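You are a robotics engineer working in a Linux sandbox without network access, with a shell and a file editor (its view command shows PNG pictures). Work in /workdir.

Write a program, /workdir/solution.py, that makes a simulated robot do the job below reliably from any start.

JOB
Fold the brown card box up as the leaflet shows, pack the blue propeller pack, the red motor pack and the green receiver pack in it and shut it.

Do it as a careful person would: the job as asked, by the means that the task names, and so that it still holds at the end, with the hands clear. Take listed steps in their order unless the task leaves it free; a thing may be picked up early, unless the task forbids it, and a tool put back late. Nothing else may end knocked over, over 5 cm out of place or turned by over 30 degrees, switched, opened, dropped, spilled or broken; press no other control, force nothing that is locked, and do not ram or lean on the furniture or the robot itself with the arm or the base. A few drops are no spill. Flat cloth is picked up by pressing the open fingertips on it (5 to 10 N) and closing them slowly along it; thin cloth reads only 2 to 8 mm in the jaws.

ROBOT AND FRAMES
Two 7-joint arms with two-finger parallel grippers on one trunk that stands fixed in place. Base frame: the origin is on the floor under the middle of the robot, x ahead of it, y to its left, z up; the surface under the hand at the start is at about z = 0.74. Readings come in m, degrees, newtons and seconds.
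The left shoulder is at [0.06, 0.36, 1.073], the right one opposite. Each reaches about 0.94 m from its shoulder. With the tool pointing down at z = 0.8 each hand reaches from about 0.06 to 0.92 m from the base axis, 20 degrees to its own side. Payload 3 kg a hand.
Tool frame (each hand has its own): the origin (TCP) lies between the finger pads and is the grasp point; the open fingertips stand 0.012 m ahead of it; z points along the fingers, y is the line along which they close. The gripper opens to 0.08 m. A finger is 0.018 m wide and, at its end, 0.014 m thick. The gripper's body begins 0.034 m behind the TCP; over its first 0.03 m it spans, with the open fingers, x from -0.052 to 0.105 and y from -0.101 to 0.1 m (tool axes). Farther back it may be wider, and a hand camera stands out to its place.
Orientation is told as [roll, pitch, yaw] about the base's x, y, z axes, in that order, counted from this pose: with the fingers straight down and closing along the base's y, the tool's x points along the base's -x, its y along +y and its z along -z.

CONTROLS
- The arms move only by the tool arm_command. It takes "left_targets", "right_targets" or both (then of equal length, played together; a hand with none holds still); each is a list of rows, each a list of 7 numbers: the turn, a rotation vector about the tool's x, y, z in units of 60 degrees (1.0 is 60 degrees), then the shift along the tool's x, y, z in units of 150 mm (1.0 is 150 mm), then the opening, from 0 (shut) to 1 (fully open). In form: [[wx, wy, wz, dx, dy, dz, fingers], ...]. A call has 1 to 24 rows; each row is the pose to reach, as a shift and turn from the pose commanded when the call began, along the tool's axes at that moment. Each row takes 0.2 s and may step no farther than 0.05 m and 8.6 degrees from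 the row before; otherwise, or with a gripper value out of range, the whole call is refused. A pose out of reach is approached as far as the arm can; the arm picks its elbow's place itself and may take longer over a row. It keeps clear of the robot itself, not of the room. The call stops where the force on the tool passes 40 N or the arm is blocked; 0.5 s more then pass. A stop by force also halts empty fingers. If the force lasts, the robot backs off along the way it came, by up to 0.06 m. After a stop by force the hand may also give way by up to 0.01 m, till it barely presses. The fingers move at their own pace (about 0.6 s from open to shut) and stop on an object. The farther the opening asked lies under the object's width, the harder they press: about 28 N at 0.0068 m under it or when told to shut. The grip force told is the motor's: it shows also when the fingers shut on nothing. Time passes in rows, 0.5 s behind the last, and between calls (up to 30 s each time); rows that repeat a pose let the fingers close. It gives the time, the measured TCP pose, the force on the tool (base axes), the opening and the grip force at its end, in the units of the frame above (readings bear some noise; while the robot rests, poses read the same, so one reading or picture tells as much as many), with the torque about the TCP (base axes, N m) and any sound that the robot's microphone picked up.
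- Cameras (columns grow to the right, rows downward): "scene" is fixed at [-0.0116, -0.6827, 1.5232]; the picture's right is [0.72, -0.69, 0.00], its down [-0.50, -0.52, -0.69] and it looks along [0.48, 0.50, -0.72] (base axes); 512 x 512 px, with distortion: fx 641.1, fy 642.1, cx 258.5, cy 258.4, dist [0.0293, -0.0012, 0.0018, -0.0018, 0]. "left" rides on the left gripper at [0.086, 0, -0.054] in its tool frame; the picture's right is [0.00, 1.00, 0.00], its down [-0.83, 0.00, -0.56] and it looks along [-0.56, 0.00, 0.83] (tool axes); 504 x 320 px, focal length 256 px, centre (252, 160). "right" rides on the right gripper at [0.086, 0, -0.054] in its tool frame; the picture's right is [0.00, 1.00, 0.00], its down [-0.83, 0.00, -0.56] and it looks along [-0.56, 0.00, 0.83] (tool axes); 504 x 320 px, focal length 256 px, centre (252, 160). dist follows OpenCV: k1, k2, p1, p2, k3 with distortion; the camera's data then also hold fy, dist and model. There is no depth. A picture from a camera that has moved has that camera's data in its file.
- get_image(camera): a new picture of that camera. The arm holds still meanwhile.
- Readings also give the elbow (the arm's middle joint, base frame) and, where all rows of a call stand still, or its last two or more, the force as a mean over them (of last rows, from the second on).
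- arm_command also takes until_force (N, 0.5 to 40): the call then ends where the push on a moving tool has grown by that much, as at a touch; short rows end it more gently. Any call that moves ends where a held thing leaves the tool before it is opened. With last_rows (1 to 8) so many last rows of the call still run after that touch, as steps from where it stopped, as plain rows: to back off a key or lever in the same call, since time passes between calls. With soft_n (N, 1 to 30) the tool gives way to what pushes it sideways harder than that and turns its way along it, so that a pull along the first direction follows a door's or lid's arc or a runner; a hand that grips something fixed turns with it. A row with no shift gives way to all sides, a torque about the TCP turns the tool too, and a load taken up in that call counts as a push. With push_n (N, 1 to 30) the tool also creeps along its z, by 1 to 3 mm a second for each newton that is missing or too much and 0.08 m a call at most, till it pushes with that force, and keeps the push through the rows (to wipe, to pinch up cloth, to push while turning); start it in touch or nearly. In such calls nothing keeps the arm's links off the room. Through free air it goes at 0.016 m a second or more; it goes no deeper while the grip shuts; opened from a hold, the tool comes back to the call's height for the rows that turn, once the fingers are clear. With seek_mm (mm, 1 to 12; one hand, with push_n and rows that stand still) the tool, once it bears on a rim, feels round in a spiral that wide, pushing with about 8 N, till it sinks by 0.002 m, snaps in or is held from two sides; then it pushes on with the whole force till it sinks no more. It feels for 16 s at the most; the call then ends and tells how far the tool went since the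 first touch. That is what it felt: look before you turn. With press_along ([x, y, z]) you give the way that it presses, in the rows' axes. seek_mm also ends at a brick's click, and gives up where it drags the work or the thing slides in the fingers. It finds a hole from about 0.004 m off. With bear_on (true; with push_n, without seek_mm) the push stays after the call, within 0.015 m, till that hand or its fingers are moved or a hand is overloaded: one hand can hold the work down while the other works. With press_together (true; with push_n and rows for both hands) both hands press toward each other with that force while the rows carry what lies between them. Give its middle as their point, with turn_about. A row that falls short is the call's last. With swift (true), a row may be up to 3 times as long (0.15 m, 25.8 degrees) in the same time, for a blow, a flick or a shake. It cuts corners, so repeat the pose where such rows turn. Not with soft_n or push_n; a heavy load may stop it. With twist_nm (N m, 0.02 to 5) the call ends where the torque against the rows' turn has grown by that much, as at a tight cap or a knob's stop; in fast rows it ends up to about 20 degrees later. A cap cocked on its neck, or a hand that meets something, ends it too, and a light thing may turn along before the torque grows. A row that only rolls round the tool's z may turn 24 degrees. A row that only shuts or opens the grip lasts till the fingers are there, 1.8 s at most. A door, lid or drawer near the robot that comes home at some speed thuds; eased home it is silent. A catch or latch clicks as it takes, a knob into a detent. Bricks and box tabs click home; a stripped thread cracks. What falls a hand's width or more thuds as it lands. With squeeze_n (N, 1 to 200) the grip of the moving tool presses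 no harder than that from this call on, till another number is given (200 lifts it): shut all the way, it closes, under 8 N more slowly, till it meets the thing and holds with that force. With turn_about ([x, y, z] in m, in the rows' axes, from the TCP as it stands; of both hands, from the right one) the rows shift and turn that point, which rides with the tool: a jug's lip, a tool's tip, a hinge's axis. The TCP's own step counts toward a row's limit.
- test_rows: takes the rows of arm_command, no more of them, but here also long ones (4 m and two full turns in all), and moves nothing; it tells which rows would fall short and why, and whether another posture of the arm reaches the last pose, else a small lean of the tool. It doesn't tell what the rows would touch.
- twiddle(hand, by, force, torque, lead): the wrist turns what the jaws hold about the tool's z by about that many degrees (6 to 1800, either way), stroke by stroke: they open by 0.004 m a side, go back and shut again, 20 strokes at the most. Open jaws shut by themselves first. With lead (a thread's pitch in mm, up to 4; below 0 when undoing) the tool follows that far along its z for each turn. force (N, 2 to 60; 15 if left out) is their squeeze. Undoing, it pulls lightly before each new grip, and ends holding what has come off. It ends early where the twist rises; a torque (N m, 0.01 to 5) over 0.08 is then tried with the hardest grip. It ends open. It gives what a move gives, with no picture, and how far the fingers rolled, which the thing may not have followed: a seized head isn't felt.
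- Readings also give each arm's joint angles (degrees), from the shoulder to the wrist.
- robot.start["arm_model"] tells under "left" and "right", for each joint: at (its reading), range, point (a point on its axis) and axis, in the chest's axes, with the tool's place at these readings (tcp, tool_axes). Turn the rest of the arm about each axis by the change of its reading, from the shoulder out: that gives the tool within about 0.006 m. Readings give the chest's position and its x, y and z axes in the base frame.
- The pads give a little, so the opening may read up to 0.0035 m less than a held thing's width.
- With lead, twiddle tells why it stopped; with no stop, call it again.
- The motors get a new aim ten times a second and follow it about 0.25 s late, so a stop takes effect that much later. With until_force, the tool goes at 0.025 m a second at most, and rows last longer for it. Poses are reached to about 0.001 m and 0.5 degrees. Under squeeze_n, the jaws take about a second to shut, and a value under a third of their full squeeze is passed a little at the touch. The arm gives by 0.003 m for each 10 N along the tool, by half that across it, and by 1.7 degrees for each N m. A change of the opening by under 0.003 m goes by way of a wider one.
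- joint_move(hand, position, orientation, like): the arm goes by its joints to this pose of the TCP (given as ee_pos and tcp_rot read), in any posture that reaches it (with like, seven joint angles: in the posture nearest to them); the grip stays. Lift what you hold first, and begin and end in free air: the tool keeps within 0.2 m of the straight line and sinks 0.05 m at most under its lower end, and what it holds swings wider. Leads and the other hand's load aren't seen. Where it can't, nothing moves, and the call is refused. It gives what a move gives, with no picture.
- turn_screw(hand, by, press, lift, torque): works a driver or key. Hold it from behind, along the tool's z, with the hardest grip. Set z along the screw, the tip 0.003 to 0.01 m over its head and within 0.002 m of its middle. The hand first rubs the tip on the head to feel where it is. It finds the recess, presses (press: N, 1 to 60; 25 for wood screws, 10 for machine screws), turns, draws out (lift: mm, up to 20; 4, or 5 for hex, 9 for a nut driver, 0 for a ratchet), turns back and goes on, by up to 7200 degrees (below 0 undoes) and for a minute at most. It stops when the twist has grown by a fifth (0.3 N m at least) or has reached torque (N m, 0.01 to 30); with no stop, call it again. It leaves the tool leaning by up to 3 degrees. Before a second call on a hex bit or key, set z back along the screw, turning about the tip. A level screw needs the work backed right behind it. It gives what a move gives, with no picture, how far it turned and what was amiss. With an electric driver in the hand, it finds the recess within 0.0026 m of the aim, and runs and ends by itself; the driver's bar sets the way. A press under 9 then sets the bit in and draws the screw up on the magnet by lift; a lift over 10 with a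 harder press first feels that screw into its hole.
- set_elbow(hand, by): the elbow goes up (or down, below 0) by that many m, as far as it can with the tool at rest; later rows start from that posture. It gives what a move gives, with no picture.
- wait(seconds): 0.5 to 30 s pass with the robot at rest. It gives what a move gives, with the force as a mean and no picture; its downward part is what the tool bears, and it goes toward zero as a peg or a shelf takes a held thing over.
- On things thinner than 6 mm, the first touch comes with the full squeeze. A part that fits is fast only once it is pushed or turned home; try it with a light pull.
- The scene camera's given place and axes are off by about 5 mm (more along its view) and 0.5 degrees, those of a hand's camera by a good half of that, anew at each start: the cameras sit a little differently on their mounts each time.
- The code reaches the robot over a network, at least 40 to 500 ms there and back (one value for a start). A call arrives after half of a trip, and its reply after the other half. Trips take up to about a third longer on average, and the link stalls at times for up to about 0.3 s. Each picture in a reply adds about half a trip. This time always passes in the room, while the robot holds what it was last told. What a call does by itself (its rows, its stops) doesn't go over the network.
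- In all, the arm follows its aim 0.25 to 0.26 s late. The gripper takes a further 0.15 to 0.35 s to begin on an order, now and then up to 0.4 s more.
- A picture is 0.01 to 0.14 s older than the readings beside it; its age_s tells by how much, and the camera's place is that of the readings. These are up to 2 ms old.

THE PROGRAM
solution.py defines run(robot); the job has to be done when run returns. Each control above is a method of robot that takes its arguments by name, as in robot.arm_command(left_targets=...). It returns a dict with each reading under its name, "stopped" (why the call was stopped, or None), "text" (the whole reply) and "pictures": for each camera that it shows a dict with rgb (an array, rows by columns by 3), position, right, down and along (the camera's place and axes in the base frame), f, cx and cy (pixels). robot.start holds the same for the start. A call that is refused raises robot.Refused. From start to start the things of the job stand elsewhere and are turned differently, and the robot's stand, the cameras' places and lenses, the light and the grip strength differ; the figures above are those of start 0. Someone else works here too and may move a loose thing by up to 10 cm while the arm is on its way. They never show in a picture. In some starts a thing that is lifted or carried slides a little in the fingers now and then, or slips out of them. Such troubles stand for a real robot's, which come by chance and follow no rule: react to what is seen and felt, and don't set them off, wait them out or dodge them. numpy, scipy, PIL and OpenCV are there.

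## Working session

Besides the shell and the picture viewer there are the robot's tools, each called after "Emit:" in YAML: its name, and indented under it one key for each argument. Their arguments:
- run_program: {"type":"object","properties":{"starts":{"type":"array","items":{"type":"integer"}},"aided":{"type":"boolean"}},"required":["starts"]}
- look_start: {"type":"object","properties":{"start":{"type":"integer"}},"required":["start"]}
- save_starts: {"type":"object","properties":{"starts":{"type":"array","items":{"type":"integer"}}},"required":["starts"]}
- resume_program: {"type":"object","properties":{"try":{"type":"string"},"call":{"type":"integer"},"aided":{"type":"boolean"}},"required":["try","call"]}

Start 0 reads:
clock: 0.0
left_ee_pos: [0.498, 0.2427, 0.9965]
left_tcp_rot: [0.0, 0.0, 0.0]
left_ft_force: [-0.4, 0.2, -0.1]
left_wrist_torque: [-0.02, 0.01, -0.01]
left_gripper_width: 0.0801
left_gripper_force: 0.1
left_joint angles: [8.4, -10.3, 6.5, 142.2, 1.6, 48.1, 13.8]
left_elbow: [0.0814, 0.3473, 1.3993]
right_ee_pos: [0.5361, -0.1821, 1.0578]
right_tcp_rot: [0.0, 0.0, 0.0]
right_ft_force: [0.7, -0.2, -0.2]
right_wrist_torque: [0.02, 0.04, 0.0]
right_gripper_width: 0.0801
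right_gripper_force: 0.0
right_joint angles: [14.9, -5.9, 5.4, 127.5, 0.7, 58.4, 19.9]
right_elbow: [0.1072, -0.3374, 1.3977]
chest position: [-0.0002, -0.0001, 1.073]
chest axes: [[1.0, 0.0004, 0.0], [-0.0004, 1.0, 0.0], [0.0, 0.0, 1.0]]
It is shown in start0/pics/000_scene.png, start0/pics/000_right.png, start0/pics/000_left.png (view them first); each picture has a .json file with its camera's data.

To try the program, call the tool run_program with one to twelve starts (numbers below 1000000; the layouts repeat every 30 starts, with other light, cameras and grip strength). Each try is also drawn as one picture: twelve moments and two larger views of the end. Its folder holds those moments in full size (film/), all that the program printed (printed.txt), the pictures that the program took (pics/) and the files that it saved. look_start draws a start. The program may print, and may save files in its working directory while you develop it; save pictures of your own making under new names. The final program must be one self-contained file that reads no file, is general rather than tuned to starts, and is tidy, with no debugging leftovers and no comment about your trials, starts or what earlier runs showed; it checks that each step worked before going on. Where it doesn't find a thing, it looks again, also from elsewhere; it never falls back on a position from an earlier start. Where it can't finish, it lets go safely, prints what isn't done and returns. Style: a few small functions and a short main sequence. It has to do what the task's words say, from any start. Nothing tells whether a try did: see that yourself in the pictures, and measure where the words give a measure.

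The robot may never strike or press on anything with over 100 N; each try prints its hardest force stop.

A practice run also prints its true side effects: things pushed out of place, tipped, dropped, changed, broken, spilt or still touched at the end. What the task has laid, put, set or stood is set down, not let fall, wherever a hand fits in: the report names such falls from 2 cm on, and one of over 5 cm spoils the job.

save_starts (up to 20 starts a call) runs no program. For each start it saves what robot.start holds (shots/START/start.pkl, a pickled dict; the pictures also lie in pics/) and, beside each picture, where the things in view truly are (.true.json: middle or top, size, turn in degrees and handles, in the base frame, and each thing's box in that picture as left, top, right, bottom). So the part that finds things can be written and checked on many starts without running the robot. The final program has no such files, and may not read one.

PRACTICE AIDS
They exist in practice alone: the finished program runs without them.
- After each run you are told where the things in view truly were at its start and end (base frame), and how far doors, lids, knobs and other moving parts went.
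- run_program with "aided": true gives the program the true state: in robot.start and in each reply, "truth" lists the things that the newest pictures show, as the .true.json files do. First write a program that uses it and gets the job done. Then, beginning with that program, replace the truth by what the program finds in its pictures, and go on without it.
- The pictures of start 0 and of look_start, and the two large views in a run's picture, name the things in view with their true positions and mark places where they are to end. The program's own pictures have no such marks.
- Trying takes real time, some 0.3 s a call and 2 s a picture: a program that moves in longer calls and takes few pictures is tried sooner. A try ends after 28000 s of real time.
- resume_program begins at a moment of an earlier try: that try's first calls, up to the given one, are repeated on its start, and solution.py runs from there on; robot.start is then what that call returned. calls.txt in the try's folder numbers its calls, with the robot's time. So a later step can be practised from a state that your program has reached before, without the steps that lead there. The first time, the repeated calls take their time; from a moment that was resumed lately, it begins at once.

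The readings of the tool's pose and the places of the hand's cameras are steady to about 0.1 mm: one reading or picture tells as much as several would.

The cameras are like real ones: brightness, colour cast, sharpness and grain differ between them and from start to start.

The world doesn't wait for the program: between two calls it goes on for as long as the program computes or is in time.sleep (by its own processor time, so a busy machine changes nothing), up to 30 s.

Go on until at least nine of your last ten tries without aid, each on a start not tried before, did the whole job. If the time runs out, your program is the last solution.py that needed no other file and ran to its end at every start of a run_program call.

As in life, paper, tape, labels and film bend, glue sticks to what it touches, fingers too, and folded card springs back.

```bash
cd /workdir; ls -laR . | head -50; cat start0/pics/*.json; nproc; free -g; python3 -c "import cv2, scipy, numpy; print(cv2.__version__, scipy.__version__, numpy.__version__)"
```

```text
.:
total 16
drwxr-xr-x  4 agent agent 4096 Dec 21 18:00 .
drwxr-xr-x 22 root  root  4096 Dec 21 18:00 ..
drwxr-xr-x  2 agent agent 4096 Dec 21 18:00 pics
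drwxr-xr-x  3 agent agent 4096 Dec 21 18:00 start0

./pics:
total 8
drwxr-xr-x 2 agent agent 4096 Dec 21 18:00 .
drwxr-xr-x 4 agent agent 4096 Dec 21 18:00 ..

./start0:
total 12
drwxr-xr-x 3 agent agent 4096 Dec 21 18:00 .
drwxr-xr-x 4 agent agent 4096 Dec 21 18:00 ..
drwxr-xr-x 2 agent agent 4096 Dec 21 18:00 pics

./start0/pics:
total 800
drwxr-xr-x 2 agent agent   4096 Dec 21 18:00 .
drwxr-xr-x 3 agent agent   4096 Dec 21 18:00 ..
-rw-r--r-- 1 agent agent    194 Jan  1  1970 000_left.json
-rw-r--r-- 1 agent agent 208475 Jan  1  1970 000_left.png
-rw-r--r-- 1 agent agent    197 Jan  1  1970 000_right.json
-rw-r--r-- 1 agent agent 220981 Jan  1  1970 000_right.png
-rw-r--r-- 1 agent agent    277 Jan  1  1970 000_scene.json
-rw-r--r-- 1 agent agent 365519 Jan  1  1970 000_scene.png
{"position": [0.4117, 0.243, 1.0508], "right": [-0.0026, 1.0, -0.0014], "down": [0.8276, 0.003, 0.5614], "along": [0.5614, 0.0004, -0.8276], "f": 256.2, "cx": 252.0, "cy": 160.0, "age_s": 0.016}{"position": [0.4495, -0.1822, 1.1129], "right": [-0.0029, 1.0, -0.0011], "down": [0.8275, 0.0029, 0.5616], "along": [0.5616, 0.0007, -0.8275], "f": 256.2, "cx": 252.0, "cy": 160.0, "age_s": 0.029}{"position": [-0.0116, -0.6827, 1.5232], "right": [0.7213, -0.6927, 0.0], "down": [-0.5007, -0.5214, -0.691], "along": [0.4786, 0.4984, -0.7229], "f": 641.1, "cx": 258.5, "cy": 258.4, "fy": 642.1, "dist": [0.0293, -0.0012, 0.0018, -0.0018, 0], "model": "radial", "age_s": 0.03}2
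               total        used        free      shared  buff/cache   available
Mem:               3           0           3           0           0           3
Swap:              0           0           0
4.12.0 1.16.1 2.3.5
```

View /workdir/start0/pics/000_scene.png

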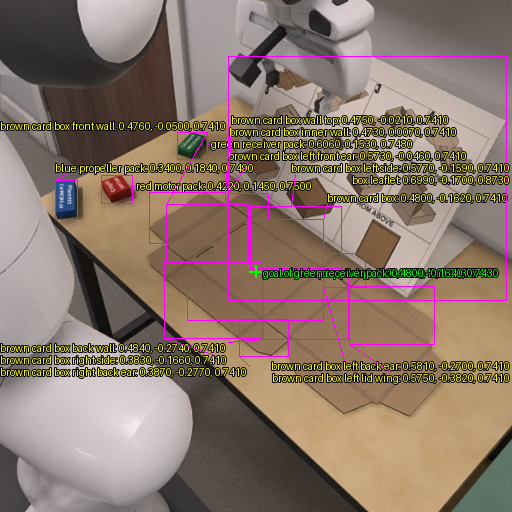

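View /workdir/start0/pics/000_right.png

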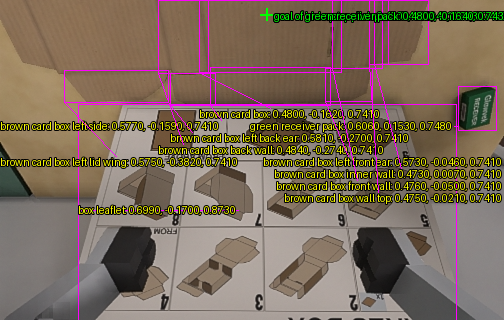

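View /workdir/start0/pics/000_left.png

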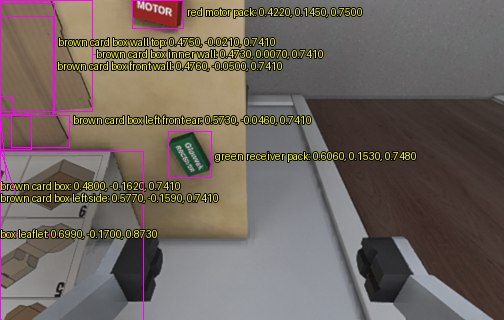

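Emit:
save_starts:
  starts: [0,1,2,3,4,5,6,7,8,9,10,11,12,13,14,15,16,17,18,19]

```text
shots/0: start.pkl, pics/000_scene.true.json, pics/000_right.true.json, pics/000_left.true.json
shots/1: start.pkl, pics/000_scene.true.json, pics/000_right.true.json, pics/000_left.true.json
shots/2: start.pkl, pics/000_scene.true.json, pics/000_right.true.json, pics/000_left.true.json
shots/3: start.pkl, pics/000_scene.true.json, pics/000_right.true.json, pics/000_left.true.json
shots/4: start.pkl, pics/000_scene.true.json, pics/000_right.true.json, pics/000_left.true.json
shots/5: start.pkl, pics/000_scene.true.json, pics/000_right.true.json, pics/000_left.true.json
shots/6: start.pkl, pics/000_scene.true.json, pics/000_right.true.json, pics/000_left.true.json
shots/7: start.pkl, pics/000_scene.true.json, pics/000_right.true.json, pics/000_left.true.json
shots/8: start.pkl, pics/000_scene.true.json, pics/000_right.true.json, pics/000_left.true.json
shots/9: start.pkl, pics/000_scene.true.json, pics/000_right.true.json, pics/000_left.true.json
shots/10: start.pkl, pics/000_scene.true.json, pics/000_right.true.json, pics/000_left.true.json
shots/11: start.pkl, pics/000_scene.true.json, pics/000_right.true.json, pics/000_left.true.json
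shots/12: start.pkl, pics/000_scene.true.json, pics/000_right.true.json, pics/000_left.true.json
shots/13: start.pkl, pics/000_scene.true.json, pics/000_right.true.json, pics/000_left.true.json
shots/14: start.pkl, pics/000_scene.true.json, pics/000_right.true.json, pics/000_left.true.json
shots/15: start.pkl, pics/000_scene.true.json, pics/000_right.true.json, pics/000_left.true.json
shots/16: start.pkl, pics/000_scene.true.json, pics/000_right.true.json, pics/000_left.true.json
shots/17: start.pkl, pics/000_scene.true.json, pics/000_right.true.json, pics/000_left.true.json
shots/18: start.pkl, pics/000_scene.true.json, pics/000_right.true.json, pics/000_left.true.json
shots/19: start.pkl, pics/000_scene.true.json, pics/000_right.true.json, pics/000_left.true.json
```

```bash
cd /workdir; ls -R shots | head -40; cat shots/0/pics/*scene*.true.json
```

```text
shots:
0
1
10
11
12
13
14
15
16
17
18
19
2
3
4
5
6
7
8
9

shots/0:
pics
start.pkl

shots/0/pics:
000_left.json
000_left.png
000_left.true.json
000_right.json
000_right.png
000_right.true.json
000_scene.json
000_scene.png
000_scene.true.json

shots/1:
pics
start.pkl
{"time_s": 0.0, "things": [{"name": "brown card box", "centre": [0.48, -0.162, 0.741], "size": [0.143, 0.173, 0.003], "yaw": -178.0, "tilt": 0, "foot_top_z": [0.74, 0.743], "box": [187, 219, 323, 320]}, {"name": "blue propeller pack", "centre": [0.34, 0.184, 0.749], "size": [0.084, 0.034, 0.018], "yaw": -122.0, "tilt": 0, "foot_top_z": [0.74, 0.758], "box": [55, 180, 77, 219]}, {"name": "brown card box inside", "top": [0.48, -0.164, 0.743], "size": [0.116, 0.136], "yaw": -178.0}, {"name": "red motor pack", "centre": [0.422, 0.145, 0.75], "size": [0.044, 0.04, 0.02], "yaw": 77.0, "tilt": 0, "foot_top_z": [0.74, 0.76], "box": [101, 175, 132, 203]}, {"name":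 "green receiver pack", "centre": [0.606, 0.153, 0.748], "size": [0.058, 0.034, 0.017], "yaw": 20.0, "tilt": 0, "foot_top_z": [0.74, 0.757], "box": [177, 132, 207, 159]}, {"name": "box leaflet", "centre": [0.699, -0.17, 0.873], "size": [0.42, 0.193, 0.265], "yaw": -90.0, "tilt": 0, "foot_top_z": [0.74, 1.005], "box": [228, 56, 506, 300]}, {"name": "brown card box left side", "centre": [0.577, -0.159, 0.741], "moves": "turns", "axis": [0.04, -1.0, 0.0], "pivot": [0.551, -0.16, 0.741], "now": -0.0, "shut_open": [90.0, 0.0], "box": [250, 206, 341, 268]}, {"name": "brown card box left back ear", "centre": [0.581, -0.27, 0.741], "handles": [[0.571, -0.293, 0.741]], "moves": "turns", "axis": [-1.0, -0.04, 0.0], "pivot": [0.58, -0.242, 0.741], "now": 0.0, "shut_open": [90.0, 0.0], "box": [323, 253, 365, 287]}, {"name": "brown card box back wall", "centre": [0.484, -0.274, 0.741], "moves": "turns", "axis": [-1.0, -0.04, 0.0], "pivot": [0.483, -0.249, 0.741], "now": -0.0, "shut_open": [90.0, 0.0], "box": [263, 270, 348, 339]}, {"name": "brown card box left front ear", "centre": [0.573, -0.046, 0.741], "handles": [[0.561, -0.024, 0.741]], "moves": "turns", "axis": [1.0, 0.04, 0.0], "pivot": [0.574, -0.076, 0.741], "now": -0.0, "shut_open": [90.0, 0.0], "box": [228, 193, 268, 219]}, {"name": "brown card box inner wall", "centre": [0.473, 0.007, 0.741], "handles": [[0.473, 0.024, 0.741]], "moves": "turns", "axis": [1.0, 0.04, 0.0], "pivot": [0.474, -0.018, 0.741], "now": 0.0, "shut_open": [90.0, 0.0], "box": [149, 192, 225, 243]}, {"name": "brown card box front wall", "centre": [0.476, -0.05, 0.741], "moves": "turns", "axis": [1.0, 0.04, 0.0], "pivot": [0.477, -0.076, 0.741], "now": -0.0, "shut_open": [90.0, 0.0], "box": [166, 204, 248, 262]}, {"name": "brown card box right side", "centre":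 [0.383, -0.166, 0.741], "moves": "turns", "axis": [-0.04, 1.0, 0.0], "pivot": [0.408, -0.165, 0.741], "now": -0.0, "shut_open": [90.0, 0.0], "box": [164, 262, 261, 338]}, {"name": "brown card box wall top", "centre": [0.475, -0.021, 0.741], "moves": "turns", "axis": [1.0, 0.04, 0.0], "pivot": [0.475, -0.025, 0.741], "now": -0.0, "shut_open": [90.0, 0.0], "box": [166, 204, 227, 245]}, {"name": "brown card box right back ear", "centre": [0.387, -0.277, 0.741], "handles": [[0.392, -0.299, 0.741]], "moves": "turns", "axis": [-1.0, -0.04, 0.0], "pivot": [0.385, -0.249, 0.741], "now": 0.0, "shut_open": [90.0, 0.0], "box": [239, 319, 288, 356]}, {"name": "brown card box left lid wing", "centre": [0.575, -0.382, 0.741], "handles": [[0.59, -0.393, 0.741]], "moves": "turns", "axis": [0.04, -1.0, 0.0], "pivot": [0.555, -0.379, 0.741], "now": 0.0, "shut_open": [90.0, 0.0], "box": [349, 286, 434, 344]}]}
```

Emit:
save_starts:
  starts: [20,21,22,23,24,25,26,27,28,29]

```text
shots/20: start.pkl, pics/000_scene.true.json, pics/000_right.true.json, pics/000_left.true.json
shots/21: start.pkl, pics/000_scene.true.json, pics/000_right.true.json, pics/000_left.true.json
shots/22: start.pkl, pics/000_scene.true.json, pics/000_right.true.json, pics/000_left.true.json
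shots/23: start.pkl, pics/000_scene.true.json, pics/000_right.true.json, pics/000_left.true.json
shots/24: start.pkl, pics/000_scene.true.json, pics/000_right.true.json, pics/000_left.true.json
shots/25: start.pkl, pics/000_scene.true.json, pics/000_right.true.json, pics/000_left.true.json
shots/26: start.pkl, pics/000_scene.true.json, pics/000_right.true.json, pics/000_left.true.json
shots/27: start.pkl, pics/000_scene.true.json, pics/000_right.true.json, pics/000_left.true.json
shots/28: start.pkl, pics/000_scene.true.json, pics/000_right.true.json, pics/000_left.true.json
shots/29: start.pkl, pics/000_scene.true.json, pics/000_right.true.json, pics/000_left.true.json
```

```bash
cd /workdir; python3 -c "
import pickle,json
s=pickle.load(open('shots/0/start.pkl','rb'))
for k,v in s.items():
    if k=='pictures':
        for c,p in v.items(): print(c,{a:(b if a!='rgb' else b.shape) for a,b in p.items()})
    else: print(k,repr(v))
"
python3 - <<'E'
import json,glob
al={}
for s in range(20):
    for c in ['scene','left','right']:
        for t in json.load(open(f'/workdir/shots/{s}/pics/000_{c}.true.json'))['things']:
            al.setdefault(s,{})[t['name']]=t
names=set()
for s in al: names|=set(al[s])
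print(sorted(names))
for s in al:
    a=al[s]
    print(s,[(n[:8],a[n]['centre'],a[n]['size'],a[n]['yaw']) for n in ['brown card box','box leaflet'] if n in a])
    print('     ',[(n[:4],a[n]['centre'],a[n]['size'],a[n]['yaw']) for n in a if 'pack' in n])
E
```

```text
stopped None
text 'clock: 0.0\nleft_ee_pos: [0.498, 0.2427, 0.9965]\nleft_tcp_rot: [0.0, 0.0, 0.0]\nleft_ft_force: [-0.4, 0.2, -0.1]\nleft_wrist_torque: [-0.02, 0.01, -0.01]\nleft_gripper_width: 0.0801\nleft_gripper_force: 0.1\nleft_joint angles: [8.4, -10.3, 6.5, 142.2, 1.6, 48.1, 13.8]\nleft_elbow: [0.0814, 0.3473, 1.3993]\nright_ee_pos: [0.5361, -0.1821, 1.0578]\nright_tcp_rot: [0.0, 0.0, 0.0]\nright_ft_force: [0.7, -0.2, -0.2]\nright_wrist_torque: [0.02, 0.04, 0.0]\nright_gripper_width: 0.0801\nright_gripper_force: 0.0\nright_joint angles: [14.9, -5.9, 5.4, 127.5, 0.7, 58.4, 19.9]\nright_elbow: [0.1072, -0.3374, 1.3977]\nchest position: [-0.0002, -0.0001, 1.073]\nchest axes: [[1.0, 0.0004, 0.0], [-0.0004, 1.0, 0.0], [0.0, 0.0, 1.0]]'
clock 0.0
left_ee_pos [0.498, 0.2427, 0.9965]
left_tcp_rot [0.0, 0.0, 0.0]
left_ft_force [-0.4, 0.2, -0.1]
left_wrist_torque [-0.02, 0.01, -0.01]
left_gripper_width 0.0801
left_gripper_force 0.1
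left_joint angles [8.4, -10.3, 6.5, 142.2, 1.6, 48.1, 13.8]
left_elbow [0.0814, 0.3473, 1.3993]
right_ee_pos [0.5361, -0.1821, 1.0578]
right_tcp_rot [0.0, 0.0, 0.0]
right_ft_force [0.7, -0.2, -0.2]
right_wrist_torque [0.02, 0.04, 0.0]
right_gripper_width 0.0801
right_gripper_force 0.0
right_joint angles [14.9, -5.9, 5.4, 127.5, 0.7, 58.4, 19.9]
right_elbow [0.1072, -0.3374, 1.3977]
chest position [-0.0002, -0.0001, 1.073]
chest axes [[1.0, 0.0004, 0.0], [-0.0004, 1.0, 0.0], [0.0, 0.0, 1.0]]
scene {'position': array([-0.0116, -0.6827,  1.5232]), 'right': array([ 0.7213, -0.6927,  0.    ]), 'down': array([-0.5007, -0.5214, -0.691 ]), 'along': array([ 0.4786,  0.4984, -0.7229]), 'f': 641.1, 'cx': 258.5, 'cy': 258.4, 'fy': 642.1, 'dist': array([ 0.0293, -0.0012,  0.0018, -0.0018,  0.    ]), 'model': 'radial', 'age_s': 0.03, 'rgb': (512, 512, 3)}
right {'position': array([ 0.4495, -0.1822,  1.1129]), 'right': array([-0.0029,  1.    , -0.0011]), 'down': array([0.8275, 0.0029, 0.5616]), 'along': array([ 5.616e-01,  7.000e-04, -8.275e-01]), 'f': 256.2, 'cx': 252.0, 'cy': 160.0, 'age_s': 0.029, 'rgb': (320, 504, 3)}
left {'position': array([0.4117, 0.243 , 1.0508]), 'right': array([-0.0026,  1.    , -0.0014]), 'down': array([0.8276, 0.003 , 0.5614]), 'along': array([ 5.614e-01,  4.000e-04, -8.276e-01]), 'f': 256.2, 'cx': 252.0, 'cy': 160.0, 'age_s': 0.016, 'rgb': (320, 504, 3)}
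arm_model {'left': {'at': [8.44, -10.32, 6.54, 142.19, 1.58, 48.08, 13.84], 'range': [[-164.0, 164.0], [-99.0, 99.0], [-164.0, 164.0], [6.0, 174.0], [-164.0, 164.0], [-33.0, 179.0], [-209.0, 119.0]], 'point': [[0.06, 0.36, 0.0], [0.06, 0.36, 0.0], [0.004, 0.3683, 0.3109], [0.0824, 0.3472, 0.3256], [0.4128, 0.2635, 0.1304], [0.4128, 0.2635, 0.1304], [0.4982, 0.2425, 0.0234]], 'axis': [[0.0, 0.0, -1.0], [0.1468, 0.9892, 0.0], [0.1773, -0.0263, -0.9838], [0.2567, 0.9663, 0.0204], [-0.7225, 0.1778, 0.6681], [0.2389, 0.971, -0.0001], [0.0, 0.0001, 1.0]], 'slides': [False, False, False, False, False, False, False], 'tcp': [0.4982, 0.2425, -0.0766], 'tool_axes': [[-1.0, -0.0004, 0.0001], [-0.0004, 1.0, -0.0001], [0.0, -0.0001, -1.0]]}, 'right': {'at': [14.94, -5.89, 5.4, 127.45, 0.65, 58.41, 19.95], 'range': [[-164.0, 164.0], [-99.0, 99.0], [-164.0, 164.0], [6.0, 174.0], [-164.0, 164.0], [-33.0, 179.0], [-209.0, 119.0]], 'point': [[0.06, -0.36, 0.0], [0.06, -0.36, 0.0], [0.0287, -0.3684, 0.3143], [0.1056, -0.3398, 0.3228], [0.4533, -0.2124, 0.1919], [0.4533, -0.2124, 0.1919], [0.536, -0.1824, 0.0848]], 'axis': [[0.0, 0.0, 1.0], [-0.2578, 0.9662, 0.0], [-0.0991, -0.0264, 0.9947], [-0.3471, 0.9378, -0.0096], [0.8006, 0.2909, -0.5239], [-0.3415, 0.9399, 0.0], [-0.0001, 0.0, -1.0]], 'slides': [False, False, False, False, False, False, False], 'tcp': [0.536, -0.1824, -0.0152], 'tool_axes': [[-1.0, -0.0004, 0.0001], [-0.0004, 1.0, 0.0], [-0.0001, 0.0, -1.0]]}}
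['bearing carton', 'blue propeller pack', 'box leaflet', 'brown card box', 'brown card box back wall', 'brown card box front wall', 'brown card box inner wall', 'brown card box inside', 'brown card box left back ear', 'brown card box left front ear', 'brown card box left lid wing', 'brown card box left side', 'brown card box lid', 'brown card box lid flap', 'brown card box right back ear', 'brown card box right front ear', 'brown card box right lid wing', 'brown card box right side', 'brown card box wall top', 'connector carton', 'green receiver pack', 'label carton', 'lamp strip carton', 'lens carton', 'light switch', 'red motor pack', 'skid carton']
0 [('brown ca', [0.48, -0.162, 0.741], [0.143, 0.173, 0.003], -178.0), ('box leaf', [0.699, -0.17, 0.873], [0.42, 0.193, 0.265], -90.0)]
      [('blue', [0.34, 0.184, 0.749], [0.084, 0.034, 0.018], -122.0), ('red ', [0.422, 0.145, 0.75], [0.044, 0.04, 0.02], 77.0), ('gree', [0.606, 0.153, 0.748], [0.058, 0.034, 0.017], 20.0)]
1 [('brown ca', [0.411, -0.218, 0.741], [0.143, 0.173, 0.003], 171.0), ('box leaf', [0.699, -0.22, 0.873], [0.42, 0.193, 0.265], -90.0)]
      [('blue', [0.533, 0.011, 0.749], [0.084, 0.034, 0.018], -88.0), ('red ', [0.621, 0.11, 0.75], [0.044, 0.04, 0.02], 74.0), ('gree', [0.472, 0.065, 0.748], [0.058, 0.034, 0.017], -75.0)]
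2 [('brown ca', [0.43, 0.003, 0.741], [0.143, 0.173, 0.003], 156.0), ('box leaf', [0.699, -0.07, 0.873], [0.42, 0.193, 0.265], -90.0)]
      [('blue', [0.381, 0.242, 0.749], [0.084, 0.034, 0.018], 68.0), ('red ', [0.475, 0.25, 0.75], [0.044, 0.04, 0.02], -87.0), ('gree', [0.629, 0.213, 0.748], [0.058, 0.034, 0.017], -129.0)]
3 [('brown ca', [0.489, -0.171, 0.741], [0.143, 0.173, 0.003], 156.0), ('box leaf', [0.749, -0.163, 0.873], [0.42, 0.193, 0.265], -90.0)]
      [('blue', [0.393, 0.143, 0.749], [0.084, 0.034, 0.018], -132.0), ('red ', [0.453, 0.06, 0.75], [0.044, 0.04, 0.02], -4.0), ('gree', [0.548, 0.127, 0.748], [0.058, 0.034, 0.017], 104.0)]
4 [('brown ca', [0.468, -0.169, 0.741], [0.143, 0.173, 0.003], -168.0), ('box leaf', [0.749, -0.22, 0.873], [0.42, 0.193, 0.265], -90.0)]
      [('blue', [0.471, 0.109, 0.749], [0.084, 0.034, 0.018], -59.0), ('red ', [0.585, 0.13, 0.75], [0.044, 0.04, 0.02], 164.0), ('gree', [0.589, 0.049, 0.748], [0.058, 0.034, 0.017], 128.0)]
5 [('brown ca', [0.473, -0.14, 0.741], [0.143, 0.173, 0.003], 179.0), ('box leaf', [0.699, -0.17, 0.873], [0.42, 0.193, 0.265], -90.0)]
      [('blue', [0.391, 0.129, 0.749], [0.084, 0.034, 0.018], -26.0), ('red ', [0.551, 0.09, 0.75], [0.044, 0.04, 0.02], -56.0), ('gree', [0.579, 0.172, 0.748], [0.058, 0.034, 0.017], -29.0)]
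6 [('brown ca', [0.482, -0.015, 0.741], [0.143, 0.173, 0.003], 162.0), ('box leaf', [0.749, -0.12, 0.873], [0.42, 0.193, 0.265], -90.0)]
      [('blue', [0.401, 0.175, 0.749], [0.084, 0.034, 0.018], -174.0), ('red ', [0.513, 0.232, 0.75], [0.044, 0.04, 0.02], 68.0), ('gree', [0.673, 0.172, 0.748], [0.058, 0.034, 0.017], -143.0)]
7 [('brown ca', [0.358, -0.147, 0.741], [0.143, 0.173, 0.003], -169.0), ('box leaf', [0.642, -0.232, 0.873], [0.42, 0.193, 0.265], -90.0)]
      [('blue', [0.345, 0.102, 0.749], [0.084, 0.034, 0.018], 32.0), ('red ', [0.434, 0.057, 0.75], [0.044, 0.04, 0.02], -14.0), ('gree', [0.55, 0.115, 0.748], [0.058, 0.034, 0.017], -161.0)]
8 [('brown ca', [0.467, -0.104, 0.741], [0.143, 0.173, 0.003], -175.0), ('box leaf', [0.699, -0.12, 0.873], [0.42, 0.193, 0.265], -90.0)]
      [('blue', [0.387, 0.23, 0.749], [0.084, 0.034, 0.018], 150.0), ('red ', [0.593, 0.15, 0.75], [0.044, 0.04, 0.02], -180.0), ('gree', [0.478, 0.168, 0.748], [0.058, 0.034, 0.017], 114.0)]
9 [('brown ca', [0.502, -0.188, 0.741], [0.143, 0.173, 0.003], -177.0), ('box leaf', [0.749, -0.27, 0.873], [0.42, 0.193, 0.265], -90.0)]
      [('blue', [0.666, 0.072, 0.749], [0.084, 0.034, 0.018], 75.0), ('red ', [0.398, 0.059, 0.75], [0.044, 0.04, 0.02], 99.0), ('gree', [0.561, 0.085, 0.748], [0.058, 0.034, 0.017], -19.0)]
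10 [('brown ca', [0.391, -0.208, 0.741], [0.143, 0.173, 0.003], -174.0), ('box leaf', [0.635, -0.201, 0.873], [0.42, 0.193, 0.265], -90.0)]
      [('blue', [0.362, 0.103, 0.749], [0.084, 0.034, 0.018], 23.0), ('red ', [0.542, 0.076, 0.75], [0.044, 0.04, 0.02], -159.0), ('gree', [0.574, 0.143, 0.748], [0.058, 0.034, 0.017], 0.0)]
11 [('brown ca', [0.471, -0.012, 0.741], [0.143, 0.173, 0.003], 173.0), ('box leaf', [0.749, -0.07, 0.873], [0.42, 0.193, 0.265], -90.0)]
      [('blue', [0.431, 0.246, 0.749], [0.084, 0.034, 0.018], 149.0), ('red ', [0.523, 0.285, 0.75], [0.044, 0.04, 0.02], -91.0), ('gree', [0.609, 0.233, 0.748], [0.058, 0.034, 0.017], -31.0)]
12 [('brown ca', [0.364, -0.151, 0.741], [0.143, 0.173, 0.003], -167.0), ('box leaf', [0.649, -0.22, 0.873], [0.42, 0.193, 0.265], -90.0)]
      [('blue', [0.595, 0.117, 0.749], [0.084, 0.034, 0.018], -24.0), ('red ', [0.38, 0.115, 0.75], [0.044, 0.04, 0.02], 64.0), ('gree', [0.476, 0.095, 0.748], [0.058, 0.034, 0.017], -102.0)]
13 [('brown ca', [0.396, -0.158, 0.741], [0.143, 0.173, 0.003], 173.0), ('box leaf', [0.649, -0.22, 0.873], [0.42, 0.193, 0.265], -90.0)]
      [('blue', [0.332, 0.1, 0.749], [0.084, 0.034, 0.018], -175.0), ('red ', [0.425, 0.094, 0.75], [0.044, 0.04, 0.02], 38.0), ('gree', [0.537, 0.042, 0.748], [0.058, 0.034, 0.017], 158.0)]
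14 [('brown ca', [0.474, -0.212, 0.741], [0.143, 0.173, 0.003], 176.0), ('box leaf', [0.749, -0.22, 0.873], [0.42, 0.193, 0.265], -90.0)]
      [('blue', [0.404, 0.101, 0.749], [0.084, 0.034, 0.018], -74.0), ('red ', [0.505, 0.095, 0.75], [0.044, 0.04, 0.02], 60.0), ('gree', [0.622, 0.109, 0.748], [0.058, 0.034, 0.017], -169.0)]
15 [('brown ca', [0.385, -0.247, 0.741], [0.143, 0.173, 0.003], 173.0), ('box leaf', [0.649, -0.27, 0.873], [0.42, 0.193, 0.265], -90.0)]
      [('blue', [0.318, 0.078, 0.749], [0.084, 0.034, 0.018], 40.0), ('red ', [0.305, -0.019, 0.75], [0.044, 0.04, 0.02], 68.0), ('gree', [0.414, 0.064, 0.748], [0.058, 0.034, 0.017], -136.0)]
16 [('brown ca', [0.412, -0.127, 0.741], [0.143, 0.173, 0.003], -180.0), ('box leaf', [0.65, -0.098, 0.873], [0.42, 0.193, 0.265], -90.0)]
      [('blue', [0.366, 0.161, 0.749], [0.084, 0.034, 0.018], -96.0), ('red ', [0.59, 0.17, 0.75], [0.044, 0.04, 0.02], 139.0), ('gree', [0.495, 0.113, 0.748], [0.058, 0.034, 0.017], -55.0)]
17 [('brown ca', [0.516, -0.153, 0.741], [0.143, 0.173, 0.003], -176.0), ('box leaf', [0.749, -0.17, 0.873], [0.42, 0.193, 0.265], -90.0)]
      [('blue', [0.43, 0.125, 0.749], [0.084, 0.034, 0.018], -120.0), ('red ', [0.622, 0.129, 0.75], [0.044, 0.04, 0.02], 34.0), ('gree', [0.541, 0.142, 0.748], [0.058, 0.034, 0.017], -22.0)]
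18 [('brown ca', [0.354, -0.115, 0.741], [0.143, 0.173, 0.003], -173.0), ('box leaf', [0.649, -0.17, 0.873], [0.42, 0.193, 0.265], -90.0)]
      [('blue', [0.585, 0.131, 0.749], [0.084, 0.034, 0.018], -56.0), ('red ', [0.324, 0.141, 0.75], [0.044, 0.04, 0.02], -162.0), ('gree', [0.423, 0.177, 0.748], [0.058, 0.034, 0.017], 54.0)]
19 [('brown ca', [0.511, -0.103, 0.741], [0.143, 0.173, 0.003], -166.0), ('box leaf', [0.799, -0.12, 0.873], [0.42, 0.193, 0.265], -90.0)]
      [('blue', [0.508, 0.198, 0.749], [0.084, 0.034, 0.018], -68.0), ('red ', [0.62, 0.12, 0.75], [0.044, 0.04, 0.02], 47.0), ('gree', [0.65, 0.224, 0.748], [0.058, 0.034, 0.017], 140.0)]
```

```bash
cd /workdir; python3 - <<'E'
from PIL import Image
ims=[Image.open(f'shots/{s}/pics/000_scene.png') for s in range(12)]
W=Image.new('RGB',(512*4,512*3))
for i,im in enumerate(ims): W.paste(im,((i%4)*512,(i//4)*512))
W.save('pics/m.png')
Image.open('shots/0/pics/000_scene.png').resize((1536,1536),Image.LANCZOS).save('pics/s0.png')
Image.open('shots/0/pics/000_right.png').rotate(180).resize((1512,960),Image.LANCZOS).save('pics/r0.png')
E
```

```text
(no output)
```

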